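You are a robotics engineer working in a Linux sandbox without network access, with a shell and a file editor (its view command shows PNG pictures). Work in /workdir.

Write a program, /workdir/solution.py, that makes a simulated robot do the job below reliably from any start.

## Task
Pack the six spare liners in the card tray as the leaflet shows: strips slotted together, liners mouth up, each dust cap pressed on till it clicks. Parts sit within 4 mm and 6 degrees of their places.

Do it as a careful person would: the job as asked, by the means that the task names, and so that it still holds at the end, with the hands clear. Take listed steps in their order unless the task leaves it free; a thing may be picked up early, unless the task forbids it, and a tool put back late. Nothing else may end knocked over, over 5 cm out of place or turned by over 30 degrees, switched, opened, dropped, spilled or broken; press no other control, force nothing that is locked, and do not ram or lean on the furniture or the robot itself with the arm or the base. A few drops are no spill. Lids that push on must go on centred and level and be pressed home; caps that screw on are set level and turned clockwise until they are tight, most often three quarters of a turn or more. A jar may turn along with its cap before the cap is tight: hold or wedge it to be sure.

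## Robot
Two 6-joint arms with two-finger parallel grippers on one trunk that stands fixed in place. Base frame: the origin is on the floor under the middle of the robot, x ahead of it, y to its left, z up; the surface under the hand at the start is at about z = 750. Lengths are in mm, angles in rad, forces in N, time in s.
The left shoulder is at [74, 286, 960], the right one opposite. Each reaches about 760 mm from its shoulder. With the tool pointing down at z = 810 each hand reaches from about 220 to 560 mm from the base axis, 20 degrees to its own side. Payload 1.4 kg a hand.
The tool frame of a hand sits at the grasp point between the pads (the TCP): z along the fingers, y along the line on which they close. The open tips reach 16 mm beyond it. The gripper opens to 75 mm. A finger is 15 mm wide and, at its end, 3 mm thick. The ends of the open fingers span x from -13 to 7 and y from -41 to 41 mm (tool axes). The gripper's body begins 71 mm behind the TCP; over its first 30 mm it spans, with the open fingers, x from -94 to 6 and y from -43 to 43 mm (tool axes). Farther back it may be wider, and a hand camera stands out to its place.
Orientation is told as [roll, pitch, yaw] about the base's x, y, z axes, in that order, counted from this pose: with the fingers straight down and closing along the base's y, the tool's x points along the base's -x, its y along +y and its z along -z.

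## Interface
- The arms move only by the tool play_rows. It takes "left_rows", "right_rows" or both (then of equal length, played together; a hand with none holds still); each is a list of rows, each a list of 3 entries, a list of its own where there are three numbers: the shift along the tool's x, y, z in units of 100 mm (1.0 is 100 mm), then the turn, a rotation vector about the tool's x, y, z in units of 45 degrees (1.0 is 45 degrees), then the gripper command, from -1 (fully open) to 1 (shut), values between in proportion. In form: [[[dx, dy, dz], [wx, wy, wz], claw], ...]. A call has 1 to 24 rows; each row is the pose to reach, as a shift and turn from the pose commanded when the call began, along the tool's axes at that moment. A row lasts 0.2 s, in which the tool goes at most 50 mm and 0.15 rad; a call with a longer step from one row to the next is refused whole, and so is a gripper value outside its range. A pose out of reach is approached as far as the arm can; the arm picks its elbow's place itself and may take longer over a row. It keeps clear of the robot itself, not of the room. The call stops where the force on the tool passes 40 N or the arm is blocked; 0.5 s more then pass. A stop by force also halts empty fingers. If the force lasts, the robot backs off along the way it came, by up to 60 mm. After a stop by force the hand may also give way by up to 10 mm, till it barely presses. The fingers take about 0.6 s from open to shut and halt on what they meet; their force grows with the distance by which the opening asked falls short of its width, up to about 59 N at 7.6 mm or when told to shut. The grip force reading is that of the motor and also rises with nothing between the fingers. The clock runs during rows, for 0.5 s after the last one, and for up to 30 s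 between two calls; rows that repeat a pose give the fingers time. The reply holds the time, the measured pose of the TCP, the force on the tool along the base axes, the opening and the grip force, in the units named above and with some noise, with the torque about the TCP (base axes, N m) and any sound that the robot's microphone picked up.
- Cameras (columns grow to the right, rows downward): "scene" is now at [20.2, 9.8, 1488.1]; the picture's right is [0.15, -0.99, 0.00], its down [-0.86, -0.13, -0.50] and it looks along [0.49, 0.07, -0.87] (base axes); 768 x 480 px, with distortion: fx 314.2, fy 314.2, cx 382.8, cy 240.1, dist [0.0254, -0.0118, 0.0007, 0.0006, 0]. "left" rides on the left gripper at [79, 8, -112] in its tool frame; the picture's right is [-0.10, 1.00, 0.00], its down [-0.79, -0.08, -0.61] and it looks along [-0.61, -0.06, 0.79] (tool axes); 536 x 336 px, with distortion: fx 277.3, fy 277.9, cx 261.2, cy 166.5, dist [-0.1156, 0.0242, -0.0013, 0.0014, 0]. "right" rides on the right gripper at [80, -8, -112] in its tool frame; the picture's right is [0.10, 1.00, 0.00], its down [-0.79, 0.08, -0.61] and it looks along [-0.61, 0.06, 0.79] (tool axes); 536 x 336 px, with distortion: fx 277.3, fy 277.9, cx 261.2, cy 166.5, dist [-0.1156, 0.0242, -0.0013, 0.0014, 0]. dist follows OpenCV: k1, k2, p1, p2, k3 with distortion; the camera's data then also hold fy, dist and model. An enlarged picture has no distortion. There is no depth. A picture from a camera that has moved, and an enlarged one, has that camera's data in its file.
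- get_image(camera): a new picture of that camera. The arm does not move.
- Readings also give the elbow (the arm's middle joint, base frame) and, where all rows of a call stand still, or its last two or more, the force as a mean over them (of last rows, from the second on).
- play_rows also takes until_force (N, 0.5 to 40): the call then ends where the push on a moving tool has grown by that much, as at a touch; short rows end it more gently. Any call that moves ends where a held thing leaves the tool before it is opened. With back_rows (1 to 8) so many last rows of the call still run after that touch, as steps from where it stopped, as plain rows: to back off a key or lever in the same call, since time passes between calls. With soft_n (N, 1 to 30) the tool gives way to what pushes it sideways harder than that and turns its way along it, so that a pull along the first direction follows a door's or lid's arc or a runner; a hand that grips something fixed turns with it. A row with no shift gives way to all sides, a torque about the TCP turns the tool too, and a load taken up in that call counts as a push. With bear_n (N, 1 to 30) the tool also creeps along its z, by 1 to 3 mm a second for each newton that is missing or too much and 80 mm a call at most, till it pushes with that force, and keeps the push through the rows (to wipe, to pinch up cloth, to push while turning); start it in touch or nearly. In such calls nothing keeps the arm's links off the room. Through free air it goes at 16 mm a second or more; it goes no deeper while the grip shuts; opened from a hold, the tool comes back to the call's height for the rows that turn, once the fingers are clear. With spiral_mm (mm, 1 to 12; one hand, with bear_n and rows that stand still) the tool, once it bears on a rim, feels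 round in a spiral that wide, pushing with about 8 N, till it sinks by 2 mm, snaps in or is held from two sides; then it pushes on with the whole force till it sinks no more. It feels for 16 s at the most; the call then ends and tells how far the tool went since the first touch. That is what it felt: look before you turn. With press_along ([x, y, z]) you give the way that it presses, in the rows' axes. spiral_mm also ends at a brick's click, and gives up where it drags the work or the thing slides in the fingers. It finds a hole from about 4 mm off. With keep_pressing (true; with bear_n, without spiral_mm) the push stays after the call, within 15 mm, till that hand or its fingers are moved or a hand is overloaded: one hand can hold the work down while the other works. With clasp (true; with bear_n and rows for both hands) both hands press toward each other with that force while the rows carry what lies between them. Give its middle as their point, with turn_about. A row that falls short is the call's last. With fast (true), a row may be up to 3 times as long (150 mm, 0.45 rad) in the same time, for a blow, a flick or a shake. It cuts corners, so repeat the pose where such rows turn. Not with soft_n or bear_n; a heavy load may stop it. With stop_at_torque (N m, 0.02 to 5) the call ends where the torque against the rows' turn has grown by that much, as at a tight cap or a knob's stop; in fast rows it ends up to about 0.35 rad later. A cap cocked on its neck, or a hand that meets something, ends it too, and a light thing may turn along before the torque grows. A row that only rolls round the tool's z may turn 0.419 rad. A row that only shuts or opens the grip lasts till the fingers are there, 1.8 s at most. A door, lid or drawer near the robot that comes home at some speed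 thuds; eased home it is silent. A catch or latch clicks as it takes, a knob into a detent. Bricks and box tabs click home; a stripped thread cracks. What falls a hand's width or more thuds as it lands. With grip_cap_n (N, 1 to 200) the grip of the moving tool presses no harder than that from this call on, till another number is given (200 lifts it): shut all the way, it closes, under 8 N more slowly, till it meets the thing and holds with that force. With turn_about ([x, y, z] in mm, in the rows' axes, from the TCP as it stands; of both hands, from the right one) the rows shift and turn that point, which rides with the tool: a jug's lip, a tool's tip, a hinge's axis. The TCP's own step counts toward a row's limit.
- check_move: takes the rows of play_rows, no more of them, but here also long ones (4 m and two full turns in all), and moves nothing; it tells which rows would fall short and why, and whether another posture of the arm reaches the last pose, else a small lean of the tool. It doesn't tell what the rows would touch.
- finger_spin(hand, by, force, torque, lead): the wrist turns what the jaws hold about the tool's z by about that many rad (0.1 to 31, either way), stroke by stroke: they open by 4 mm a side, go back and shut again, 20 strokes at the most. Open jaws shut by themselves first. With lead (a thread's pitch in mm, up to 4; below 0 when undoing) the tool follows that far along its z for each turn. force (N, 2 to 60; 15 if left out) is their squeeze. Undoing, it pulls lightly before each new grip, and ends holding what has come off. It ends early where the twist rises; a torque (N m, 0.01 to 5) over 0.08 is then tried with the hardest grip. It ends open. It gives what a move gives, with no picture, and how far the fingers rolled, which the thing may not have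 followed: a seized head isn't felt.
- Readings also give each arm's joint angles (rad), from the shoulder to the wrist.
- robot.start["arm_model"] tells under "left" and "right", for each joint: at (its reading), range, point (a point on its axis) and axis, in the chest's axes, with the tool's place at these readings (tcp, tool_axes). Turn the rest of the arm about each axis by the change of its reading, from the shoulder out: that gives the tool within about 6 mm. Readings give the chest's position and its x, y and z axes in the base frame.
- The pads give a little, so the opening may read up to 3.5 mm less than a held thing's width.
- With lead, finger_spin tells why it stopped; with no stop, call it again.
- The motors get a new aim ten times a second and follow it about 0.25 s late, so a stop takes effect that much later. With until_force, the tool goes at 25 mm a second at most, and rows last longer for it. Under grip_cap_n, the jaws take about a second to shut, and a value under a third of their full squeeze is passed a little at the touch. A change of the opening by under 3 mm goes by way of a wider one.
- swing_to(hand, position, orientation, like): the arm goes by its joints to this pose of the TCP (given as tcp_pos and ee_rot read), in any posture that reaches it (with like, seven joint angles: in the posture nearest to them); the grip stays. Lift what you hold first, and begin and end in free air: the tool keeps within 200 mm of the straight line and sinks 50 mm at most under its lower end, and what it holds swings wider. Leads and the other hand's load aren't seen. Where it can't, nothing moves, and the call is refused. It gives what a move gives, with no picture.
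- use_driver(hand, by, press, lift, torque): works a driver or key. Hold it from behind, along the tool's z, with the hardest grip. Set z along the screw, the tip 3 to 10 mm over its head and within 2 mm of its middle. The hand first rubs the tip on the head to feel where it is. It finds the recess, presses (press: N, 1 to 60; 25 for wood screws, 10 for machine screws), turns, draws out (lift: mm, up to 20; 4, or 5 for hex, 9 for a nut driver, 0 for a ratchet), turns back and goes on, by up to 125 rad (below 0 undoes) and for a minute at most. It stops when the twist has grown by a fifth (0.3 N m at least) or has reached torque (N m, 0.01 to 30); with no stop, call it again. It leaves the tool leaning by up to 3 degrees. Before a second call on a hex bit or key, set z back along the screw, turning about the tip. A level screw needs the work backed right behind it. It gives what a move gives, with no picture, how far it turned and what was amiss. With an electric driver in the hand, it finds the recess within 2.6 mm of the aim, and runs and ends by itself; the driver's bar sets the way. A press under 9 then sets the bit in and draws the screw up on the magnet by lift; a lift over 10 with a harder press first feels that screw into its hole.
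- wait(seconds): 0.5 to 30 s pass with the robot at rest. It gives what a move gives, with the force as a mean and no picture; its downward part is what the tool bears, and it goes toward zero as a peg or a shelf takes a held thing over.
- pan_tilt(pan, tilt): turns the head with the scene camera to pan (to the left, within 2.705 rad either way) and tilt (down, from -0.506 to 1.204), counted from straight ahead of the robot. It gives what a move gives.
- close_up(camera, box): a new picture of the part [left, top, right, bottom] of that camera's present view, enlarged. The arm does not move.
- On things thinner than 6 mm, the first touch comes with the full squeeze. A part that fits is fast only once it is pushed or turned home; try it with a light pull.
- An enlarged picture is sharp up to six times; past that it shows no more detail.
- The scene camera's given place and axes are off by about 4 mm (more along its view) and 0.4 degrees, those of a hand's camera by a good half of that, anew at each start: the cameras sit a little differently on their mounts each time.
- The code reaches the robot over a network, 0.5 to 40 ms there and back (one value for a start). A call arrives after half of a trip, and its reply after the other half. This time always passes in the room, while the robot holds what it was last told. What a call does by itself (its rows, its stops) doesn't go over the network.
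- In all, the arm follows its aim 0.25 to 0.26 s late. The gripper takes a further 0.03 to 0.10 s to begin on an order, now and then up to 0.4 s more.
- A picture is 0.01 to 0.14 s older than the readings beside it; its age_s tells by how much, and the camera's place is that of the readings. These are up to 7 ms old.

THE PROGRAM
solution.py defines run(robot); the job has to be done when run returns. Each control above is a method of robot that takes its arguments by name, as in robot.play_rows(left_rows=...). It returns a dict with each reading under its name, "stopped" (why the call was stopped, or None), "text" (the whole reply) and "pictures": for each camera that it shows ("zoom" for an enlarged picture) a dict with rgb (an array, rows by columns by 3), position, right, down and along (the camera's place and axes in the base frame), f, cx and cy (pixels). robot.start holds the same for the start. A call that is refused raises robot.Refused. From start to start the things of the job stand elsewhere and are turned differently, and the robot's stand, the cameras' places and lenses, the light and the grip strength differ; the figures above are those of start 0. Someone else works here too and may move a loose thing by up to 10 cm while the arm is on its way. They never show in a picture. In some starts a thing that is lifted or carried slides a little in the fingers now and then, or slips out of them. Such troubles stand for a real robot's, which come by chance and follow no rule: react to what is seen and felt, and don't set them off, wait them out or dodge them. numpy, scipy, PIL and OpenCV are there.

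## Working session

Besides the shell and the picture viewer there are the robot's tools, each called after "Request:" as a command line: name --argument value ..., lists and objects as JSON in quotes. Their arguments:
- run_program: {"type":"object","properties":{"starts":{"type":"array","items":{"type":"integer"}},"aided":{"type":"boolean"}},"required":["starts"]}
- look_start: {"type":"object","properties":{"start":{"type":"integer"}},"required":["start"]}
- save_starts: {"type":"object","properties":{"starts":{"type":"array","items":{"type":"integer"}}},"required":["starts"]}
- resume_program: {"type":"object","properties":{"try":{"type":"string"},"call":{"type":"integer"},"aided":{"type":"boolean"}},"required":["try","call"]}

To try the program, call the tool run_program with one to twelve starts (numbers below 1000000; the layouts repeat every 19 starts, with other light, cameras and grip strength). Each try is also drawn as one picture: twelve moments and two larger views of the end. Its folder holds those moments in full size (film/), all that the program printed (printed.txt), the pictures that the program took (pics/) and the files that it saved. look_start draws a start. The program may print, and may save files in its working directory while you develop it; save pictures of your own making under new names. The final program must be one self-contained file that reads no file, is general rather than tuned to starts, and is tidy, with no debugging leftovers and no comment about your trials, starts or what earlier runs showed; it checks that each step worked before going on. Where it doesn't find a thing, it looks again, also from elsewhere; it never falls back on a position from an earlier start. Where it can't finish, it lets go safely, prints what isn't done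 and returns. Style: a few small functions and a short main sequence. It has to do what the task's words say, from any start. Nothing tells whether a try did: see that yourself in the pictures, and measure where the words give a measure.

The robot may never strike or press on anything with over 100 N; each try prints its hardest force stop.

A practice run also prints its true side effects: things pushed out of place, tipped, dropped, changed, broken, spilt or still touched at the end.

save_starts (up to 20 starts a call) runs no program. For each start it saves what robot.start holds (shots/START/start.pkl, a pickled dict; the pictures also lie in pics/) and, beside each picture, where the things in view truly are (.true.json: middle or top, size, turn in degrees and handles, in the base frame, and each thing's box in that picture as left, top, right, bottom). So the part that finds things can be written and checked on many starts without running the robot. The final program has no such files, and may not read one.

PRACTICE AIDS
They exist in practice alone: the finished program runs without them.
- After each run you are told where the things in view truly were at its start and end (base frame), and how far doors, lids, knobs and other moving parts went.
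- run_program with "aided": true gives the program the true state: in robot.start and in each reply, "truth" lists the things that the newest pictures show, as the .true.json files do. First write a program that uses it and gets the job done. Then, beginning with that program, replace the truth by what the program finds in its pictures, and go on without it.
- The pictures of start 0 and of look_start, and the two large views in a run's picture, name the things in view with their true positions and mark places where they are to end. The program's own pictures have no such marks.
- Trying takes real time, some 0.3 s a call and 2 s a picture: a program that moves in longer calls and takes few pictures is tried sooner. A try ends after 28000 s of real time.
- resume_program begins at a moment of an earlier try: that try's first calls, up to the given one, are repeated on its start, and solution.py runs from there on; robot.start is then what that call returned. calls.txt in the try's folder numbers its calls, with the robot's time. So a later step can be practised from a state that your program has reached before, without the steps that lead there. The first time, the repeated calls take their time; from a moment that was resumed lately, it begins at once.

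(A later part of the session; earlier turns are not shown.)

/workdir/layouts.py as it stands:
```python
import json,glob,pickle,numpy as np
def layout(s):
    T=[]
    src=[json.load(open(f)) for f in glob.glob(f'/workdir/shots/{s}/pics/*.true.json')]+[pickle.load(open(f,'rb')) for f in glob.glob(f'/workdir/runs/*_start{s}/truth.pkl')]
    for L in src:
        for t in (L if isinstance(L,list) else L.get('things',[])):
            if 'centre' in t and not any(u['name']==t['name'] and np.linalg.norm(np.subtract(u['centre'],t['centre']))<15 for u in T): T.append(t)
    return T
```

```bash
cd /workdir && cat src/i_strips.py src/j_main.py harness.py lg ed.py build.py
```

```text
# ---------------------------------------------------------------- the strips

RIM = TRAY_HEIGHT - CARD       # how far a strip sinks from the tray's rim to its floor


def show_strip(cell, arm, place):
    """Holds the strip above the tray with its face to the head."""
    yaw, rise = grid(np.arange(-80, 81, 10) * DEG, (95, 130))
    poses = cell.tray.pose @ place @ shift(0, 0, rise) @ turn(Z, yaw)
    joints = arm.joints_for(poses @ inverse(arm.held.pose), 0.04)
    scores = np.where(clearance(arm, joints, cell.things(), arm.width, arm.held) > 12, -0.15 * np.abs(yaw) - rise / 500, -np.inf)
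    for i in np.flatnonzero(scores > -np.inf):
        eye = carry(inverse(poses[i]), cell.head.eye)
        rays = unit(carry(poses[i], strip_outline(arm.held.kind, eye)[:, :3]) - cell.head.eye)
        centres, radii = arm_spheres(arm, joints[i], arm.width)
        free = (length(np.cross(rays[:, None], centres - cell.head.eye)) > radii + 7).all(1)
        scores[i] += free.mean() + 2 * min(abs(unit(eye)[1]), 0.35)
    if scores.max() == -np.inf:
        raise Trouble("there is no room to look at the strip")
    cell.travel(arm, joints[scores.argmax()])


def inspect_strip(cell, arm):
    """Learns how the strip sits in the fingers, by way of the tray, which both the head and the hand see."""
    tray_near, strip = cell.see_tray(arm), arm.load
    view = cell.head_look(np.vstack([strip.hull(15), cell.tray.hull(10)]))
    tray_far = widening_fit(view, cell.tray, spread(3, 3, 1, 0.3, 0.3, 1), cell.things(but=cell.tray) + [strip])
    strip_far = widening_fit(view, strip, transfer(spread(4, 2, 4, 0.7, 4, 0.7), inverse(arm.held.pose)))
    note("far tray", view, tray_far, cell.tray, [strip])
    note("far strip", view, strip_far, strip)
    if min(tray_far.support, strip_far.support) < 0.6:
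        raise Trouble("the head does not see the strip over the tray")
    # The pads fix the strip's plane; only its place within that plane is taken from the head's view.
    found = as_step(inverse(strip.pose) @ tray_near @ inverse(tray_far.pose) @ strip_far.pose)
    weight = np.linalg.inv(np.linalg.inv(strip_far.information + 1e-6 * np.eye(6)) + spread(0.5, 0.5, 0.5, 0.2, 0.2, 0.2))
    step = np.linalg.solve(weight + np.linalg.inv(spread(20, 0.7, 20, 0.3, 20, 0.3)), weight @ found)
    note("found", step * [1, 1, 1, 57, 57, 57])
    arm.held.pose = arm.held.pose @ nudge(step * [1, 0, 1, 0, 1, 0])


def strip_at(half, ahead, near_height, far_height):
    """A strip's pose over its grooves, from the heights of its near corner (at +x) and its far one."""
    return shift(ahead, 0, (near_height + far_height) / 2) @ turn(Y, (far_height - near_height) / (2 * half))


def find_grooves(cell, arm, place):
    """Rubs first one bottom corner and then the other over the rim, until each sinks into its groove."""
    half = STRIP_LENGTH[arm.held.kind] / 2 - 3
    corners, grip = np.array([X, -X]) * half, inverse(arm.held.pose)
    rim, end = cell.see_tray(arm) @ place @ shift(0, 0, RIM), 0
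    for attempt in range(7):
        if end == 0:
            ahead = (0.5, -1, 2)[attempt % 3]
            arm.line_to(rim @ strip_at(half, ahead, 9, 19) @ grip, 6, touching=True)
            arm.settle(rim @ strip_at(half, ahead, 6, 16) @ grip, 1.3)
            arm.line_to(rim @ strip_at(half, ahead, 0, 10) @ grip, 2, touching=True)
        point, pivot = carry(arm.held.pose, corners[[end, 1 - end]])
        arm.rub(point, pivot, rim[:3, 1] * (7 + attempt) * (-1) ** attempt, 4)
        note("rubbed", *(carry(inverse(rim) @ arm.load.pose, corners) - corners).T)
        rim = cell.see_tray(arm) @ place @ shift(0, 0, RIM)
        arm.line_to(rim @ (strip_at(half, 1, -16, -12) if end else strip_at(half, 3, -12, 0)) @ grip, 2, touching=True)
        inside = carry(inverse(rim) @ arm.load.pose, corners)[:, 2] < -5.5
        note("ends", attempt, end, *(carry(inverse(rim) @ arm.load.pose, corners) - corners).T)
        if inside.all():
            return
        if end and inside[0]:
            arm.line_to(rim @ strip_at(half, 3, -12, 0) @ grip, 2, touching=True)
        end = int(inside[0])
    raise Trouble(f"the {arm.held.kind} does not find its grooves")


def put_strip(cell, arm, seat):
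    if carry(inverse(arm.held.pose), X)[0] < origin(inverse(arm.held.pose))[0]:
        seat, arm.held.pose = seat @ BOTH_WAYS[1], arm.held.pose @ BOTH_WAYS[1]
    show_strip(cell, arm, seat)
    inspect_strip(cell, arm)
    grip = inverse(arm.held.pose)
    cell.travel(arm, arm.reach(cell.tray.pose @ seat @ shift(0, 0, 85) @ grip))
    find_grooves(cell, arm, seat)
    for height in (20, -5, -6, -8):
        place = cell.see_tray(arm) @ seat
        arm.line_to(place @ shift(0, 0, height) @ grip, 4, touching=True)
        ends = carry(inverse(place) @ arm.load.pose, np.array([X, -X]) * STRIP_LENGTH[arm.held.kind] / 2)
        note("down", ends[:, 1:].ravel(), arm.force)
        if ends[:, 2].max() < 5:
            return
    raise Trouble(f"the {arm.held.kind} does not go down to the floor")


# ---------------------------------------------------------------- the job

PUT = {"long strip": put_strip, "short strip": put_strip, "liner": put_liner, "cap": put_cap}


def fetch(cell, choose):
    """Picks up the thing of the chosen carry; a fallen liner is first studied and the choice made anew."""
    plan = choose(None)
    if plan.arm and plan.thing is not plan.arm.held and tilt(plan.thing.pose) > 10 * DEG:
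        cell.study(plan.arm, plan.thing)
        plan = choose(plan.thing)
    if not plan.arm:
        raise Trouble("no arm can carry the next part")
    note("PLAN", plan)
    if plan.thing is not plan.arm.held:
        pick_up(cell, plan)
    return plan


def clear_tray(cell):
    """Stands up elsewhere any liner that leans on the tray."""
    for liner in cell.parts("liner"):
        if liner not in cell.loose or (tilt(liner.pose) > 10 * DEG and cell.tray.distance(liner.hull(0)).min() < 15):
            plan = fetch(cell, lambda _: staged_carry(cell, liner, cell.tray.pose @ CELLS[0], cell.things(but=liner)))
            set_down(cell, plan.arm, plan.place)


def draw_tray_near(cell):
    plan = drag_for_strips(cell)
    note("PLAN", plan)
    if plan.arm:
        drag_tray(cell, plan)


def put_tray_back(cell):
    """Slides the tray back to about where it stood."""
    step = as_step(inverse(cell.tray_home) @ cell.tray.pose)
    excess = max(length(step[:3]) / 20, abs(step[5]) / (12 * DEG))
    if excess > 1.6:
        plan = plan_drag(cell, between(cell.tray_home, cell.tray.pose, 0.7 / excess))
        note("PLAN", plan)
        if not plan.arm:
            raise Trouble("no arm can slide the tray back")
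        drag_tray(cell, plan)


def pack(cell, kind):
    """Fills the seats of one kind of part, those far from the working arm first."""
    while cell.free_seats(kind):
        base = cell.arms[kind != "liner"].base
        seat = max(cell.free_seats(kind), key=lambda seat: length(origin(cell.tray.pose @ seat) - base))
        if not cell.parts(kind):
            raise Trouble(f"no further {kind} is in sight")
        tray = cell.tray.pose
        plan = fetch(cell, lambda thing: choose_carry(cell, [thing] if thing else cell.parts(kind), tray @ seat))
        if length(origin(plan.place - tray @ seat)) > 1:
            set_down(cell, plan.arm, plan.place)
            continue
        PUT[kind](cell, plan.arm, inverse(tray) @ plan.place)
        cell.packed.append(Thing(kind, seat))
        let_go(plan.arm, HANDLING[kind].release, HANDLING[kind].back)
        note("DONE", cell, kind)


def get_clear(cell, arm):
    """Lifts a hand away from whatever it touches."""
    if not still_holds(arm) and arm.opening < OPEN:
        arm.held = None
        arm.grip(min(arm.width + 12, OPEN))
    for _ in range(5):
        if clearance(arm, arm.joints, cell.things(), arm.width, arm.held) > 15:
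            break
        ways = [Z, Z - unit(origin(arm.pose) - arm.base)] + [-arm.pose[:3, 2]]
        poses = shift(30 * unit(np.array(ways if arm.held else ways[::-1]))) @ arm.pose
        for pose in poses[~np.isnan(arm.joints_for(poses)[:, 0])][:1]:
            arm.line_to(pose, 7, touching=True)


def persist(cell, step, *details):
    """Does a step; after a setback it gets clear, finds everything anew and takes the step up again."""
    for _ in range(5):
        try:
            return step(cell, *details)
        except (Trouble, cell.robot.Refused) as setback:
            print(f"Setback: {setback}")
            note("SETBACK", setback)
        for arm in cell.arms:
            get_clear(cell, arm)
        cell.survey()
    return step(cell, *details)


def run(robot):
    cell = Cell(robot)
    try:
        cell.first_survey()
        for arm in cell.arms:
            persist(cell, Cell.calibrate, arm)
        persist(cell, clear_tray)
        persist(cell, draw_tray_near)
        persist(cell, pack, "long strip")
        persist(cell, pack, "short strip")
        persist(cell, put_tray_back)
        persist(cell, pack, "liner")
        persist(cell, pack, "cap")
        for arm in cell.arms:
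            cell.park(arm)
        print("The tray is packed.")
    except (Trouble, robot.Refused) as trouble:
        print(f"Giving up: {trouble}")
"""dev helpers used inside runs"""
import sys,os,pickle,time,traceback; sys.path.insert(0,'/workdir')
import prog; from prog import *
from dev import draw
np.set_printoptions(precision=1,suppress=True,linewidth=190)
def log(*a):
    with open('log.txt','a') as f: print(*a,file=f)
def st(p):
    s=as_step(p); return np.r_[s[:3],s[3:]/DEG].round(2).tolist()
KIND={'brown card tray':'tray','long card strip':'long strip','short card strip':'short strip','spare glass liner':'liner','yellow dust cap':'cap'}
def truth_things(T):
    return [Thing(KIND[t['name']],shift(t['centre'][0],t['centre'][1],t['foot_top_z'][0])@turn(Z,t['yaw']*DEG)) for t in T if t['name'] in KIND]
N=[0]; G=dict(calls=0,time=0,truth=[],cell=None,robot=None)
def keep(name,view,things=(),others=(),**k):
    N[0]+=1; os.makedirs('k',exist_ok=True); f=f'k/{N[0]:03d}_{name}'
    im=view.rgb[...,::-1].copy(); im[cv2.morphologyEx(view.blind,cv2.MORPH_GRADIENT,np.ones((2,2),np.uint8))>0]=(255,255,0)
    for t in things: draw(im,view,t,others=[o for o in others if o is not t])
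    cv2.imwrite(f+'.jpg',im,[1,90])
    pickle.dump(dict(pic=dict(png=cv2.imencode('.png',view.rgb)[1],f=view.focal[0],cx=view.centre[0],cy=view.centre[1]),pose=view.pose,blind=np.packbits(view.blind),tool=getattr(view,'tool',None),joints=getattr(view,'joints',None),things=things,others=others,truth=G['truth'],**k),open(f+'.pkl','wb'))
    return f
def fmt(x):
    if isinstance(x,np.ndarray): return str((x.round(1)+0.).tolist()).replace(',','')
    if isinstance(x,(float,np.floating)): return f'{x:.2f}'
    return str(x)
MID={'tray':27,'long strip':33,'short strip':33,'liner':62.5,'cap':7.5}
def versus(kind,pose):
    T=[t for t in G['truth'] if KIND.get(t['name'])==kind]
    if not T: return ''
    p=carry(pose,MID[kind]*Z); t=min(T,key=lambda t:length(t['centre']-p)); return f"err{fmt(p-t['centre'])} tilt {tilt(pose)/DEG:.0f}/{t['tilt']}"
def note(tag,*a):
    if tag=='stock':
        v,c=a; n=keep(tag,v,[t for t in c.things() if t.kind in OUTLINES]); log(f'  [{n[2:]}] missing',[c.missing(k) for k in SEATS])
    elif tag=='study':
        for v in a[0]: n=keep(tag,v,[Thing('liner',a[1])])
        log(f'  [{n[2:]}]',fmt(a[2]),versus('liner',a[1]))
    elif tag in('up','fixture'): pass
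    elif tag=='PLAN':
        p=a[0]; log('PLAN',f"#{G['calls']} t{G['time']:.0f}",*((p.arm.side,p.thing.kind,fmt(p.cost),fmt(origin(p.thing.pose).round()),f'tilt{tilt(p.thing.pose)/DEG:.0f}','->',fmt(origin(p.place).round()),'pitch',fmt(np.arccos(-.9999*np.array([(p.thing.pose@p.closing)[2,2],(p.place@p.holding)[2,2]]))/DEG)) if p.arm else ()))
    elif tag=='DONE': log('DONE',a[1],versus(a[1],a[0].contents[-1].pose)); save_state(a[0])
    elif tag=='SETBACK': log('SETBACK',f"#{G['calls']} t{G['time']:.0f}",a[0],'@',' '.join(f.name for f in traceback.extract_tb(a[0].__traceback__)[2:]))
    elif a and isinstance(a[0],View):
        v,f,t=a[:3]; o=a[3] if len(a)>3 else ()
        n=keep(tag.replace(' ','_'),v,[Thing(t.kind,f.pose)],o,prior=t.pose)
        log(f'  [{n[2:]}]',fmt(np.array(st(inverse(t.pose)@f.pose))),f'{f.support:.2f} {f.count}',versus(t.kind,f.pose))
    else: log(tag,*map(fmt,a))
prog.note=note
def save_state(cell):
    robot=cell.robot; os.makedirs('s',exist_ok=True)
    for o in [cell]+cell.arms: o.robot=None
    pickle.dump((cell,N[0]),open(f"s/{G['calls']}.pkl",'wb'))
    for o in [cell]+cell.arms: o.robot=robot
    log('STATE',G['calls'],G['time'])
def load_state(f,robot):
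    cell,N[0]=pickle.load(open(f,'rb')); G['calls']=int(os.path.basename(f)[:-4])
    for o in [cell]+cell.arms: o.robot=robot
    return cell
class Spy:
    """Counts calls and keeps the newest truth and any unusual reply text."""
    def __init__(s,robot): s.r=robot; s.start=robot.start; s.Refused=robot.Refused
    def __getattr__(s,name):
        def call(**k):
            G['calls']+=1; r=getattr(s.r,name)(**k); G['time']=r.get('time',G['time'])
            if r.get('truth') and r.get('pictures'): G['truth']=r['truth']
            if name=='play_rows':
                side='left' if 'left_rows' in k else 'right'
                with open('plays.pkl','ab') as f: pickle.dump(dict(n=G['calls'],side=side,t=r['time'],p=r[side+'_tcp_pos'],F=r[side+'_force'],w=r[side+'_gripper_width'],stopped=r['stopped'],text=extra(r)),f)
                if extra(r): log('   !',G['calls'],extra(r))
            return r
        return call
def extra(r):
    return ' | '.join(l for l in r['text'].split('\n') if l and not any(l.startswith(k) for k in ('time:','left_','right_','chest ','head pan','left joints','right joints')))[:300]
def whole(robot):
    try: prog.run(Spy(robot))
    except Exception: log(traceback.format_exc())
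    log('END',G['calls'],G['time'],round(time.process_time()))
#!/bin/bash
sed -e 's/tilt0 ->/->/' -e 's/\.0\b//g' -e 's/np.float64//g' | cut -c1-${1:-125}
import glob,subprocess
def sub(old,new,count=1):
    hits=[f for f in sorted(glob.glob('/workdir/src/*.py')) if old in open(f).read()]
    n=sum(open(f).read().count(old) for f in hits)
    assert n==count,(n,old)
    for f in hits: s=open(f).read(); open(f,'w').write(s.replace(old,new))
def define(head,new):
    """replaces the function or method that begins with head"""
    hits=[f for f in sorted(glob.glob('/workdir/src/*.py')) if head in open(f).read()]; assert len(hits)==1,(hits,head)
    L=open(hits[0]).read().split('\n'); I=[i for i,l in enumerate(L) if l.strip().startswith(head)]; assert len(I)==1,head; i=I[0]; ind=len(L[i])-len(L[i].lstrip()); j=i+1
    while j<len(L) and (not L[j].strip() or len(L[j])-len(L[j].lstrip())>ind): j+=1
    k=j
    while not L[k-1].strip(): k-=1
    L[i:k if new else j]=new.strip('\n').split('\n') if new else []; open(hits[0],'w').write('\n'.join(L).rstrip('\n')+'\n')
def build(): subprocess.run('python3 build.py && python3 -c "import harness"',shell=True,check=True,cwd='/workdir')
import glob
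s=''.join(open(f).read() for f in sorted(glob.glob('/workdir/src/*.py')))
open('/workdir/prog.py','w').write(s)
```

```bash
cd /workdir && cat src/c_vision.py src/d_survey.py
```

```text
# ---------------------------------------------------------------- pictures

EDGE_BINS = 16


class View:
    """A picture with the pose and the lens of its camera."""

    def __init__(self, picture, pose):
        self.rgb, self.pose, self.eye = picture["rgb"], pose, origin(pose)
        self.focal = np.array([picture["f"], picture.get("fy", picture["f"])])
        self.centre = np.array([picture["cx"], picture["cy"]])
        self.dist = np.array(picture.get("dist", np.zeros(5)), float)
        self.smooth = cv2.GaussianBlur(self.rgb.astype(np.float32), (0, 0), 1.0)
        self.blind = np.zeros(self.rgb.shape[:2], np.uint8)
        self._edge_maps = None

    def project(self, points):
        local = (np.asarray(points, float) - self.eye) @ self.pose[:3, :3]
        depth = np.maximum(local[..., 2], 1.0)
        x, y = local[..., 0] / depth, local[..., 1] / depth
        k1, k2, p1, p2, k3 = self.dist
        r = np.minimum(x * x + y * y, 4.0)
        gain = 1 + r * (k1 + r * (k2 + r * k3))
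        bent = [x * gain + 2 * p1 * x * y + p2 * (r + 2 * x * x), y * gain + 2 * p2 * x * y + p1 * (r + 2 * y * y)]
        return np.stack(bent, -1) * self.focal + self.centre

    def on_plane(self, pixels, height):
        """Where the rays of pixels meet a level plane."""
        flat = ((np.asarray(pixels, float) - self.centre) / self.focal).reshape(-1, 1, 2)
        flat = cv2.undistortPoints(flat, np.eye(3), self.dist)[:, 0]
        rays = np.c_[flat, np.ones(len(flat))] @ self.pose[:3, :3].T
        return (self.eye + rays * (height - self.eye[2]) / rays[:, 2:]).reshape(np.shape(pixels)[:-1] + (3,))

    def box_around(self, points):
        """The part of the picture to enlarge so that it shows the points; all of it if there are none."""
        size = np.array(self.rgb.shape[1::-1], float)
        pixels = np.array([0 * size, size]) if points is None else np.clip(self.project(points), 0, size)
        half = size / 2 * np.clip((np.ptp(pixels, axis=0) / size).max(), 0.17, 1)
        middle = np.clip((pixels.min(0) + pixels.max(0)) / 2, half, size - half)
        return np.r_[np.maximum(middle - half, 0), np.minimum(middle + half, size)].tolist()

    def shows(self, points):
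        return sample(1 - self.blind, self.project(points)) > 0

    def colour(self, name):
        """The mask of one of the colours that the things have."""
        r, g, b = np.moveaxis(self.smooth + 6, -1, 0)
        tests = {"green": lambda: (g > 1.16 * r) & (g > 0.93 * b),
                 "blue": lambda: (b > 1.5 * r) & (b > 1.2 * g),
                 "yellow": lambda: (g > 2.1 * b) & (r > g) & (r > 50),
                 "brown": lambda: (r > 1.12 * g) & (r > 1.35 * b) & (g < 2.1 * b),
                 "grey": lambda: (np.maximum(r, b) < 1.3 * g) & (g < 1.16 * r) & (g < 1.3 * b)}
        return tests[name]().astype(np.float32)

    def yellowness(self):
        """The same view, showing only how yellow each pixel is."""
        r, g, b = np.moveaxis(cv2.GaussianBlur((self.rgb / np.float32(255)) ** 2.2, (0, 0), 1.0), -1, 0)
        view = copy.copy(self)
        view.smooth, view._edge_maps = np.dstack([700 * np.maximum(np.minimum(r, g) - 2 * b, 0)] * 3), None
        return view

    def covered(self, things, margin):
        """The mask of the pixels that show these things or the robot."""
        mask = self.blind.copy()
        for thing in things:
            hull = thing.hull(margin)
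            if ((hull - self.eye) @ self.pose[:3, 2]).min() > 10:
                cv2.fillConvexPoly(mask, cv2.convexHull(self.project(hull).astype(np.int32)), 1)
        return mask

    def edge_maps(self):
        """For each direction of brightening, every pixel's distance to the nearest such edge."""
        if self._edge_maps is None:
            level = np.log(self.smooth + 30)
            dx, dy = cv2.Sobel(level, -1, 1, 0), cv2.Sobel(level, -1, 0, 1)
            best = (dx * dx + dy * dy).argmax(-1)[..., None]
            gx, gy = (np.take_along_axis(d, best, -1)[..., 0] for d in (dx, dy))
            sign = np.where(gx * dx[..., 0] + gy * dy[..., 0] < 0, -1000, 1000)
            floor = max(70, 2200 * np.median(np.hypot(gx, gy)))
            edge = cv2.Canny((gx * sign).astype(np.int16), (gy * sign).astype(np.int16), floor, 1.8 * floor, L2gradient=True)
            bins = np.arctan2(gy * sign, gx * sign) * EDGE_BINS / (2 * np.pi)
            self._edge_maps = np.empty((EDGE_BINS,) + edge.shape, np.uint8)
            for i in range(EDGE_BINS):
                other = (edge == 0) | (np.abs((bins - i + EDGE_BINS / 2) % EDGE_BINS - EDGE_BINS / 2) > 1)
                self._edge_maps[i] = np.minimum(cv2.distanceTransform(other.astype(np.uint8), cv2.DIST_L2, 3) * 4, 255)
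        return self._edge_maps

    def edge_gaps(self, pixels, normals, signed):
        """The distance from each pixel to an edge that runs the expected way."""
        maps = self.edge_maps()
        u = np.clip(pixels[..., 0] + 0.5, 0, maps.shape[2] - 1).astype(int)
        v = np.clip(pixels[..., 1] + 0.5, 0, maps.shape[1] - 1).astype(int)
        bins = np.round(heading(normals) * EDGE_BINS / (2 * np.pi)).astype(int)
        opposite = bins + np.where(signed, 0, EDGE_BINS // 2)
        return np.minimum(maps[bins % EDGE_BINS, v, u], maps[opposite % EDGE_BINS, v, u]) / 4

    def edge_offsets(self, pixels, normals, signed, reach):
        """How far along each normal the edge truly lies, and whether there is one."""
        steps = np.arange(-reach - 0.5, reach + 0.6, 0.125)
        profile = sample(self.smooth, pixels[:, None] + steps[:, None] * normals[:, None])
        slope, steps = profile[:, 8:] - profile[:, :-8], steps[4:-4]
        strength = length(slope) * ((slope[..., 0] > 0) | ~signed[:, None]) / (profile.mean((1, 2)) + 30)[:, None]
        strength = cv2.GaussianBlur(strength, (0, 1), 3, borderType=cv2.BORDER_REPLICATE)
        peaks = strength[:, 1:-1] * (strength[:, 1:-1] >= np.maximum(strength[:, 2:], strength[:, :-2]))
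        best = (peaks * np.exp(-(steps[1:-1] / reach) ** 2)).argmax(1)
        return steps[1:-1][best], peaks[np.arange(len(best)), best] > 0.02


def sample(image, pixels):
    """The image's values at pixels; zero outside of it."""
    flat = np.clip(pixels, -9, 9999).reshape(-1, 2).astype(np.float32)
    padded = np.resize(flat, (len(flat) // 1000 + 1, 1000, 2))
    values = cv2.remap(image, padded, None, cv2.INTER_LINEAR).reshape((-1,) + image.shape[2:])
    return values[:len(flat)].reshape(np.shape(pixels)[:-1] + image.shape[2:])


# ---------------------------------------------------------------- fitting outlines to pictures

def spread(*sigmas):
    """The covariance of a pose from three sigmas in mm and three in degrees."""
    return np.diag((np.array(sigmas) * [1, 1, 1, DEG, DEG, DEG]) ** 2 + 1e-12)


def transfer(covariance, pose):
    """The covariance of a frame's nudges as nudges of a frame in which the first has this pose."""
    rotation = pose[:3, :3]
    adjoint = np.block([[rotation, np.cross(origin(pose), rotation.T).T], [0 * rotation, rotation]])
    return adjoint @ covariance @ adjoint.T


def visible_outline(view, thing, others=(), outline=None):
    edges = (outline or OUTLINES[thing.kind])(carry(inverse(thing.pose), view.eye))
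    points = carry(thing.pose, edges[:, :3])
    seen = view.shows(points)
    for other in others:
        if other.distance(view.eye) > 2:
            seen &= ~other.hides(view.eye, points, 1.5)
    if thing.kind in ("tray", "holder"):
        seen &= ~thing.hides(view.eye, points, -0.8)
    return edges[seen]


def drawn(view, pose, edges):
    """An outline's pixels, its normals toward the brighter side, and where that side is known."""
    pixels = view.project(carry(pose, edges[..., :3]))
    along, bright = (view.project(carry(pose, edges[..., :3] + 0.2 * edges[..., k:k + 3])) - pixels for k in (3, 6))
    normals = unit(along[..., ::-1] * [1, -1])
    return pixels, normals * np.where((normals * bright).sum(-1) < 0, -1, 1)[..., None], edges[..., 6:].any(-1)


def pixel_slopes(view, pose, points):
    """How the points' pixels move with each of the six nudges of the pose."""
    pixels = view.project(carry(pose @ nudge(np.vstack([np.zeros(6), np.eye(6) * 1e-4])), points))
    return (pixels[1:] - pixels[0]) * 1e4


def rough_fit(view, pose, edges, covariance):
    """Searches the poses that the covariance allows for the one whose outline lies nearest to edges."""
    random = np.random.default_rng(0)
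    root = np.linalg.cholesky(covariance)
    edges = edges[::len(edges) // 130 + 1]
    tries, width = random.normal(size=(3000, 6)), 1.0
    tries[0] = 0
    sway = np.median(length(length(np.tensordot(root.T, pixel_slopes(view, pose, edges[:, :3]), 1)).T))
    _, normals, signed = drawn(view, pose, edges)
    while True:
        limit = np.clip(0.4 * sway * width, 2.5, 12)
        pixels = view.project(carry(pose @ nudge(tries @ root.T), edges[:, :3]))
        cost = np.minimum(view.edge_gaps(pixels, normals, signed) / limit, 1).mean(1) + 0.003 * (tries ** 2).sum(1)
        best = tries[np.argsort(cost)[:30]]
        if sway * width < 1.5:
            return pose @ nudge(root @ best[0])
        width *= 0.6
        fresh = random.multivariate_normal(np.zeros(6), np.cov(best.T) / 2 + np.eye(6) * (0.1 * width) ** 2, 900)
        tries = np.vstack([best, np.repeat(best, 30, 0) + fresh])


class Fit:
    """A thing's pose from a picture, with its information matrix and the share of its outline that was found."""

    def __init__(self, view, thing, covariance, others=(), outline=None):
        self.pose, self.support, self.count, self.information = thing.pose, 0.0, 0, np.zeros((6, 6))
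        edges = visible_outline(view, thing, others, outline)
        if len(edges) >= 12:
            self.pose = rough_fit(view, thing.pose, edges, covariance)
            edges = visible_outline(view, Thing(thing.kind, self.pose), others, outline)
        if len(edges) >= 12:
            for reach in (4, 3, 2.5, 2, 2):
                self.refine(view, edges, thing.pose, np.linalg.inv(covariance), reach)

    def refine(self, view, edges, expected, prior, reach):
        pixels, normals, signed = drawn(view, self.pose, edges)
        offsets, found = view.edge_offsets(pixels, normals, signed, reach)
        slopes = (pixel_slopes(view, self.pose, edges[:, :3]) * normals).sum(-1).T
        drift, step = as_step(inverse(expected) @ self.pose), np.zeros(6)
        for _ in range(4):
            weights = found / (1 + ((offsets - slopes @ step) / (0.25 * reach)) ** 2)
            self.information = slopes.T @ (slopes * weights[:, None])
            step = np.linalg.solve(self.information + prior, slopes.T @ (weights * offsets) - prior @ drift)
        self.pose = self.pose @ nudge(step)
        self.count = int((found & (np.abs(offsets - slopes @ step) < 1.2)).sum())
        self.support = self.count / len(edges)


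def widening_fit(view, thing, covariance, others=(), outline=None):
    """A fit that looks ever farther from the expected pose while much of the outline is missing."""
    fits = []
    for scale in (1, 2.2, 4.5):
        fits.append(Fit(view, thing, scale ** 2 * covariance, others, outline))
        if fits[-1].support > 0.9:
            break
    return fits[np.argmax([fit.support - 0.04 * i for i, fit in enumerate(fits)])]


# ---------------------------------------------------------------- finding things in a wide view

FLAT = spread(8, 8, 3, 0.3, 0.3, 4)
# For each large thing: its colour, the height at which it has it, and the ways it may be turned.
FIXTURES = {"tray": ("brown", 40, turn(Z, np.arange(0, 180, 5) * DEG)),
            "holder": ("brown", 50, turn(Z, np.arange(-120, -59, 5) * DEG)),
            "rack": ("blue", 25, turn(Z, np.arange(60, 121, 5) * DEG)),
            "leaflet": ("grey", 0, turn(Z, np.arange(-30, 31, 3) * DEG) @ turn(Y, 30 * DEG))}


def camera_pose(picture):
    pose = shift(picture["position"])
    pose[:3, :3] = Rotation.from_matrix(np.array([picture[k] for k in ("right", "down", "along")]).T).as_matrix()
    return pose


def mosaic(tiles):
    """Joins enlarged pictures of one camera into a single picture."""
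    focal = min(tile["f"] for tile in tiles)
    spans = [(np.array([[0, 0], tile["rgb"].shape[1::-1]]) - [tile["cx"], tile["cy"]]) * focal / tile["f"] for tile in tiles]
    low, high = np.min(spans, (0, 1)), np.max(spans, (0, 1))
    rgb = np.zeros((int(high[1] - low[1]), int(high[0] - low[0]), 3), np.uint8)
    for tile, span in zip(tiles, spans):
        warp = np.c_[np.eye(2) * focal / tile["f"], span[0] - low]
        cv2.warpAffine(np.ascontiguousarray(tile["rgb"]), warp, rgb.shape[1::-1], rgb, cv2.INTER_CUBIC, cv2.BORDER_TRANSPARENT)
    return {"rgb": rgb, "f": focal, "cx": -low[0], "cy": -low[1]}


def blobs(mask, least):
    """The pixels of each connected patch of a mask, the largest first."""
    count, labels, stats, _ = cv2.connectedComponentsWithStats(mask.astype(np.uint8))
    large = [i for i in np.argsort(-stats[:, cv2.CC_STAT_AREA]) if i and stats[i, cv2.CC_STAT_AREA] >= least]
    return [np.argwhere(labels == i)[:, ::-1] for i in large]


def opened(mask, size):
    return cv2.morphologyEx(mask, cv2.MORPH_OPEN, cv2.getStructuringElement(cv2.MORPH_ELLIPSE, (size, size)))


def bench_points(height, step):
    """A grid of points over all that the arms can reach."""
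    return np.stack(np.meshgrid(np.arange(180, 820, step), np.arange(-620, 740, step), [height], indexing="ij"), -1)[:, :, 0]


def within_reach(points):
    return (points[..., 0] > 180) & (points[..., 1] > -560) & (np.hypot(points[..., 0] - 60, np.abs(points[..., 1]) - 300) < 780)


def find_fixture(view, kind):
    """The best match for a large thing's outline among the places that have its colour."""
    colour, height, stances = FIXTURES[kind]
    points = bench_points(BENCH + height, 7.0)
    share = cv2.blur(sample(view.colour(colour), view.project(points)), (13, 13))
    places = points[share > 0.3 * share.max()] - Z * height
    matches = []
    for stance in stances:
        edges = OUTLINES[kind](carry(inverse(stance), view.eye - places.mean(0)))
        poses = shift(places) @ stance
        cost = np.minimum(view.edge_gaps(*drawn(view, poses, edges[::len(edges) // 60])), 9).mean(1)
        matches += [(cost[i], poses[i]) for i in np.argsort(cost)[:2]]
    matches.sort(key=lambda match: match[0])
    best = max((Fit(view, Thing(kind, pose), FLAT) for _, pose in matches[:4]), key=lambda fit: fit.count)
    note("fixture", kind, best.support, best.count)
    if best.support < 0.4:
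        raise Trouble(f"the {kind} is not in sight")
    best.pose[:3, 3] = view.on_plane(view.project(origin(best.pose)), BENCH)
    return Thing(kind, best.pose)


def find_caps(view, known):
    """The caps on the bench, also those that are partly hidden."""
    mask = view.colour("yellow") * (1 - view.covered([thing for thing in known if thing.kind in ("leaflet", "liner", "cap")], 1))
    yellow, caps = view.yellowness(), []
    for pixels in blobs(opened(mask, 5), 100)[:12]:
        places = view.on_plane(pixels, BENCH + 0.8 * CAP_HEIGHT)
        for _ in range(3):
            places = places[np.all([cap.distance(places) > 7 for cap in caps] + [within_reach(places)], 0)]
            if len(places) < 100:
                break
            outermost = places[length(places - places.mean(0)).argmax()]
            guess = levelled(shift(places[length(places - outermost) < 48].mean(0)), BENCH)
            ray = np.r_[unit(origin(guess) - view.eye), 0, 0, 0]
            fit = Fit(yellow, Thing("cap", guess), spread(7, 7, 0.5, 0.1, 0.1, 0) + np.outer(ray, ray) * 15 ** 2, known)
            if fit.support < 0.7 or fit.count < 16 or any(cap.distance(origin(fit.pose)) < 12 for cap in caps):
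                break
            caps.append(Thing("cap", shift(view.on_plane(view.project(origin(fit.pose)), BENCH))))
    return caps


def strangeness(view, known):
    """For each pixel: -1 on the bare bench, 1 where something unknown hides it, 0 where it is not to be seen."""
    green, bench = view.colour("green"), 0 * view.blind
    patches = blobs(opened(green, 9), 400)
    if patches:
        cv2.fillConvexPoly(bench, cv2.convexHull(np.vstack(patches)), 1)
    return ((1 - green) * bench * (1 - view.covered(known, 3)) - green).astype(np.float32)


def liner_match(view, strange, poses):
    """How well liners at these poses explain a view. They are mirrors: only what reflects no bench stands out from it."""
    heights, angles = grid(np.r_[1, 3, 7, 12:125:8], np.arange(20) * np.pi / 10)
    radii, above = (np.interp(heights + rise, *PROFILES["liner"].T) for rise in (0, 0.1))
    out = np.stack([np.cos(angles + heights), np.sin(angles + heights), 0 * angles], -1)
    points, normals = out * radii[:, None] + Z * heights[:, None], unit(out - Z * 10 * (above - radii)[:, None])
    eyes = carry(inverse(poses), view.eye)
    rays = unit(points - eyes[:, None])
    facing = np.maximum(-(rays * normals).sum(-1), 0)
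    upward = ((rays + 2 * facing[..., None] * normals) * poses[:, None, 2, :3]).sum(-1) > 0
    seen = sample(strange, view.project(carry(poses, points)))
    area = (facing * radii / 7 * np.where(upward, np.minimum(seen, 2 * seen), 0.6 * np.maximum(seen, 0))).mean(1)
    pixels, across, signed = drawn(view, poses, np.concatenate([lip_outline(eyes), flank_outline(eyes)], 1))
    gaps = view.edge_gaps(pixels, across, signed) * (length(eyes) / view.focal[0])[:, None]
    found = np.maximum(1 - gaps / 2.5, 0) * sample(1 - view.blind, pixels)
    return area + 0.2 * found[:, :72].mean(1) + 0.8 * found[:, 72:].mean(1)


def find_upright_liners(view, known):
    """The standing liners, found by their lips."""
    tops = bench_points(BENCH + LINER_HEIGHT, 2.0)
    grey = cv2.blur(sample(view.colour("grey") * (1 - view.blind), view.project(tops)), (13, 13))
    places = tops[(grey > 0.35) & within_reach(tops)] - Z * LINER_HEIGHT
    rims = np.vstack([circle(radius, LINER_HEIGHT - 2, 0, 14) for radius in (17, 12.5)])
    cost = np.minimum(view.edge_gaps(*drawn(view, shift(places), rims)), 5).mean(1)
    places, strange, liners = places[np.argsort(cost)], strangeness(view, known), []
    for _ in range(14):
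        if len(places):
            fit = Fit(view, Thing("liner", shift(places[0])), spread(1.5, 1.5, 0.1, 0.1, 0.1, 0), outline=lip_outline)
            if fit.support > 0.6 and liner_match(view, strange, fit.pose[None]) > 0.45:
                liners.append(Thing("liner", levelled(fit.pose, BENCH)))
                note("up", liner_match(view, strange, fit.pose[None])[0])
            places = places[length(places - places[0]) > 54]
    return liners


def resting(x, y, bearing, lean):
    """The pose of a liner that touches the bench, from the place of its middle and the way it leans."""
    heights, radii = PROFILES["liner"].T
    rise = (np.multiply.outer(np.cos(lean), LINER_HEIGHT / 2 - heights) + np.multiply.outer(np.sin(lean), radii)).max(-1)
    return shift(x, y, BENCH + rise) @ turn(Z, bearing) @ turn(Y, lean) @ shift(0, 0, -LINER_HEIGHT / 2)


def fit_fallen_liner(views, known, place):
    """The lying or leaning pose near a place that best explains the views, and how well it does."""
    random = np.random.default_rng(0)
    strange, spheres = [strangeness(view, known) for view in views], Thing("liner", np.eye(4)).spheres()
    tries = random.uniform([-45, -45, -np.pi, 0.3], [45, 45, np.pi, 2.4], (5000, 4)) + np.r_[place[:2], 0, 0]
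    for width in 0.75 ** np.arange(9):
        tries[:, 3] = np.clip(tries[:, 3], 0, np.pi / 2)
        poses = resting(*tries.T)
        room = room_around(carry(poses, spheres[:, :3])[:, :, None], spheres[:, 3:], known)
        scores = np.mean([liner_match(view, odd, poses) for view, odd in zip(views, strange)], 0)
        scores += np.minimum(room.min(1) + 6, 0) / 30 + np.where(tries[:, 3] == np.pi / 2, 0.05, -np.maximum(room[:, 2:].min(1) - 25, 0) / 60)
        best = tries[np.argsort(-scores)[:40]]
        tries = np.vstack([best, np.repeat(best, 20, 0) + random.normal(size=(800, 4)) * [7, 7, 0.2, 0.2] * width])
    return resting(*best[0]), scores.max()


def find_fallen_liners(view, known, count):
    """Up to so many lying or leaning liners, where something unknown hides the bench."""
    liners, grey = [], view.colour("grey")
    for carton in blobs(opened(view.colour("brown"), 9), 6000):
        cv2.fillConvexPoly(grey, cv2.convexHull(carton), 0)
    for _ in range(count):
        patches = blobs(opened(strangeness(view, known + liners), 15) > 0, 500)
        places = [view.on_plane(pixels.mean(0), BENCH + 40) for pixels in patches if sample(grey, pixels).mean() > 0.3]
        fits = [fit_fallen_liner([view], known + liners, place) for place in [p for p in places if within_reach(p)][:3]]
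        pose, score = max(fits, key=lambda fit: fit[1], default=(None, 0))
        note("fallen", *[(f[1],*f[0][:2,3].round()) for f in fits])
        if score < 0.7:
            break
        liners.append(Thing("liner", pose))
    return liners
```

```bash
cd /workdir && mkdir -p bak && cp -r src bak/src_030 && cat t.py; echo ------; cat solution.py; echo -----; cat plan_test.py; echo ----; cat dev.py hd.py; ls runs | tail -12; nproc
```

```text
from dev import *
import collections
D=pickle.load(open('runs/029_start13/body.pkl','rb')); print(collections.Counter(d[2] for d in D)); base=np.array([60,-300,960.])
bad=np.array([p[i] for p,i,w in D if 'body' in w]); good=np.vstack([p[:i] for p,i,w in D])
H=hand_spheres(75)
def pts(q): return carry(joint_frames(base,q)[-1],H[:,:3])
def seg(P,a,b):
    a,b=a[...,None,:],b[...,None,:]; t=np.clip(((P-a)*(b-a)).sum(-1)/((b-a)**2).sum(-1),0,1); return length(P-a-t[...,None]*(b-a))
def feats(q):
    P=pts(q); F=joint_frames(base,q)
    f=[seg(P,base-Z*90,base),seg(P,origin(F[1]),origin(F[2])),seg(P,carry(F[2],(60,0,60)),carry(F[2],(200,0,60))),seg(P,np.array([0,0,800.]),np.array([0,0,1500.]))]
    BOXES['d']=[((-200,-400,-300),(130,400,130))]; f.append(Thing('d',shift(0,0,BENCH)).distance(P))
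    return np.stack([(x-H[:,3]).min(-1) for x in f],-1)
print('good min',feats(good).min(0)); B=feats(bad); G=feats(good).min(0); k=(B-G).argmin(1)
for i in range(5): print(i,np.sort(B[k==i,i]).round().astype(int))
p=pic(sorted(glob.glob('runs/029_start13/pics/*scene.png'))[-1]); v=View(p,camera_pose(p)); im=v.rgb[...,::-1].copy()
for x in (100,130,160):
  for u in v.project([(x,y,880) for y in range(-400,401,20)]): cv2.circle(im,tuple(u.astype(int)),1,(255,0,255),-1)
cv2.imwrite('v/a.png',im)
Gd=feats(good)
for th in ((60,30,-20),(65,35,-10),(70,40,0)):
    hit=lambda B:(B[:,0]<th[0])|(B[:,1]<th[1])|(B[:,4]<th[2]); print(th,hit(B).mean(),hit(Gd).sum(),len(Gd))
print(np.c_[bad[~hit(B)]*10,B[~hit(B)],origin(joint_frames(base,bad[~hit(B)])[-1])].round().astype(int)[:12])
for w in ("can't","joint 4","joint 6","stretched","other arm"): print(w,(np.array([p[i] for p,i,x in D if w in x])[:5]*100).round().astype(int).tolist())
------
import sys; sys.path.insert(0,'/workdir')
from harness import *
import re
def run(robot):
    cell=load_state('/workdir/runs/026_start13/s/620.pkl',Spy(robot)); R=np.random.default_rng(1); out=[]
    for a in cell.arms: cell.park(a)
    a=cell.arms[1]
    a.follow([[0.3,0.1,0,1.0,0,0]])
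    while len(out)<500:
        q=R.uniform([-1.6,-.7,-.8,-.5,-1.2,-2],[1.7,1.2,1.4,1.5,1.2,2]); p=origin(joint_frames(a.base,q)[-1])
        if p[2]<760 or p[0]>340: continue
        path=np.linspace(a.joints,q,25)[1:]
        P=joint_frames(a.base,np.vstack([a.joints+a.lead,path]))[-1]; S=as_step(inverse(P[0])@P[1:])
        t=robot.check_move(right_rows=[[(s[:3]/100).tolist(),(s[3:]/(45*DEG)).tolist(),-1] for s in S])['text']
        m=re.search(r'\(row (\d+): ([^;]*)',t); out.append((path,int(m[1])-1 if m else None,m[2] if m else ''))
    pickle.dump(out,open('body.pkl','wb'))
    robot.pan_tilt(pan=0,tilt=1.2); robot.get_image(camera='scene')
-----
from dev import *
from harness import truth_things
from multiprocessing import Pool
import types
S=[s%19 for s,_ in surveys()][:17]; KN=dict(zip([0,1,2,3,4,5,6,7,8,9,10,11,12,14,15,17,18],pickle.load(open('v/known.pkl','rb'))))
BEAR={(2,375):-173,(5,630):4,(7,624):-48,(10,550):-75,(10,432):-91,(11,638):2,(12,700):0,(15,301):180,(17,504):88,(18,357):172}
def make(s):
    cell=Cell(types.SimpleNamespace(start=pickle.load(open(f'shots/{s}/start.pkl','rb'))))
    T=[t for t in layout(s) if truth_things([t])]; things=truth_things(T)
    for t,th in zip(T,things):
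        if t['tilt']>8: th.pose=resting(*t['centre'][:2],BEAR[s,t['centre'][0]]*DEG,t['tilt']*DEG)
    cell.tray=[t for t in things if t.kind=='tray'][0]; cell.loose=[t for t in things if t is not cell.tray]
    S=sorted([t for t in things if 'strip' in t.kind],key=lambda t:-t.pose[0,3]); cell.holder=Thing('holder',S[1].pose@shift(0,0,-6)); cell.fixed+=[cell.holder]
    for k in KN.get(s,[0,0])[2:4]: k.pose[2,3]=BENCH; cell.fixed.append(k)
    for a in cell.arms: a.joints=a.parked.copy()
    return cell
def pit(T): return round(np.arccos(-T[2,2])/DEG)
def one(s):
    cell=make(s); o=f'{s}:'; t0=time.process_time(); home=cell.tray.pose
    d=drag_for_strips(cell)
    if d.arm: o+=f' DRAG{d.arm.side[0]}{d.cost:.1f}{origin(d.place-home)[:2].astype(int).tolist()}{as_step(inverse(home)@d.place)[5]/DEG:.0f}'; cell.tray.pose=d.place
    for kind in SEATS:
        if kind=='liner' and d.arm:
            b=plan_drag(cell,between(home,cell.tray.pose,min(.5,25/(1+length(origin(d.place-home)))))); o+=f' BACK{b.cost:.1f}'; cell.tray.pose=b.place if b.arm else home
        o+=' |'
        for _ in range(12):
            if not cell.free_seats(kind): break
            base=cell.arms[kind!='liner'].base
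            seat=max(cell.free_seats(kind),key=lambda s:length(origin(cell.tray.pose@s)-base)); place=cell.tray.pose@seat
            p=choose_carry(cell,[t for t in cell.loose if t.kind==kind],place)
            if not p.arm: o+=f' NONE{[origin(t.pose)[:2].round().tolist() for t in cell.loose if t.kind==kind]}'; break
            o+=f' {p.arm.side[0]}{p.cost:.1f}/{pit(p.holding)}'+('f' if tilt(p.thing.pose)>.2 else '')
            if length(origin(p.place-place))<1: cell.loose.remove(p.thing); cell.packed.append(Thing(kind,seat))
            else:
                o+=f'>{"L" if tilt(p.place)>1 else ""}{p.place[0,3]:.0f},{p.place[1,3]:.0f}'; p.thing.pose=p.place
    return o+f' {time.process_time()-t0:.0f}s'
if __name__=='__main__':
    with Pool(2) as p:
        for r in p.imap(one,[int(a) for a in sys.argv[1:]] or range(19)): print(r,flush=True)
----
import sys,glob,json,pickle,time; sys.path.insert(0,'/workdir')
import prog; from prog import *; from mont import mont
np.set_printoptions(precision=1,suppress=True,linewidth=190)
def pic(f):
    p=json.load(open(f[:-4]+'.json')); p['rgb']=cv2.imread(f)[...,::-1].copy(); return p
def survey_data(s):
    d=glob.glob(f'/workdir/runs/00[45]_start{s}')[0]
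    t=[pic(f) for f in sorted(glob.glob(d+'/pics/*zoom.png'))[:6]]
    return View(mosaic(t),camera_pose(t[0])),pickle.load(open(d+'/truth.pkl','rb'))
def draw(im,view,thing,col=(255,0,255),others=(),outline=None,k=1):
    e=visible_outline(view,thing,others,outline)
    if len(e):
        for u in view.project(carry(thing.pose,e[:,:3])): cv2.circle(im,tuple(((np.clip(u,-999,9999)+.5)*k*16-8).astype(int)),12,col,-1,cv2.LINE_AA,4)
def rect(v,o,ex,ey,w,h,s,gain=1.3):
    A,B=np.meshgrid(np.arange(-w*s,w*s)/s,np.arange(-h*s,h*s)/s)
    im=np.clip(sample(v.rgb,v.project(np.array(o)+A[...,None]*np.array(ex)+B[...,None]*np.array(ey)))[...,::-1]*float(gain),0,255).astype(np.uint8).copy()
    for x in range(-w//10*10,w,10):
        for y in range(-h//10*10,h,10): cv2.circle(im,(int((x+w)*s),int((y+h)*s)),4 if x==y==0 else 2 if x%50==0 and y%50==0 else 0,(255,0,255),-1)
    return im
SURV=(2,4,5,7,9,10,11,12,14,15,17,18)
def plays(d):
    out=[]
    with open(d+'/plays.pkl','rb') as f:
        while True:
            try: out.append(pickle.load(f))
            except EOFError: return out
def kept(f):
    d=pickle.load(open(f,'rb')); d['pic'].setdefault('rgb',cv2.imdecode(d['pic']['png'],1) if 'png' in d['pic'] else 0); v=View(d['pic'],d['pose']); v.blind=np.unpackbits(d['blind'])[:v.blind.size].reshape(v.blind.shape); v.tool,v.joints=d['tool'],d['joints']; return v,d
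from layouts import layout
def surveys():
    for f in sorted(glob.glob('/workdir/runs/*/survey.pkl')):
        m,p,_=pickle.load(open(f,'rb')); yield int(f.split('start')[1].split('/')[0]),View(m,p)
    for s in (10,11,12,14,15,17,18): yield s,survey_data(s)[0]
from dev import *
# usage: hd.py dir first last : prints plays
for p in plays(sys.argv[1]):
    if int(sys.argv[2])<=p['n']<=int(sys.argv[3]): print(p['n'],p['side'][0],p['t'],p['p'],p['F'],p['w'],p['text'][:80])
024_start28
025_start0
025_start13
025_start16
025_start3
026_start0
026_start13
026_start16
026_start3
027_start13
028_start13
029_start13
2
```

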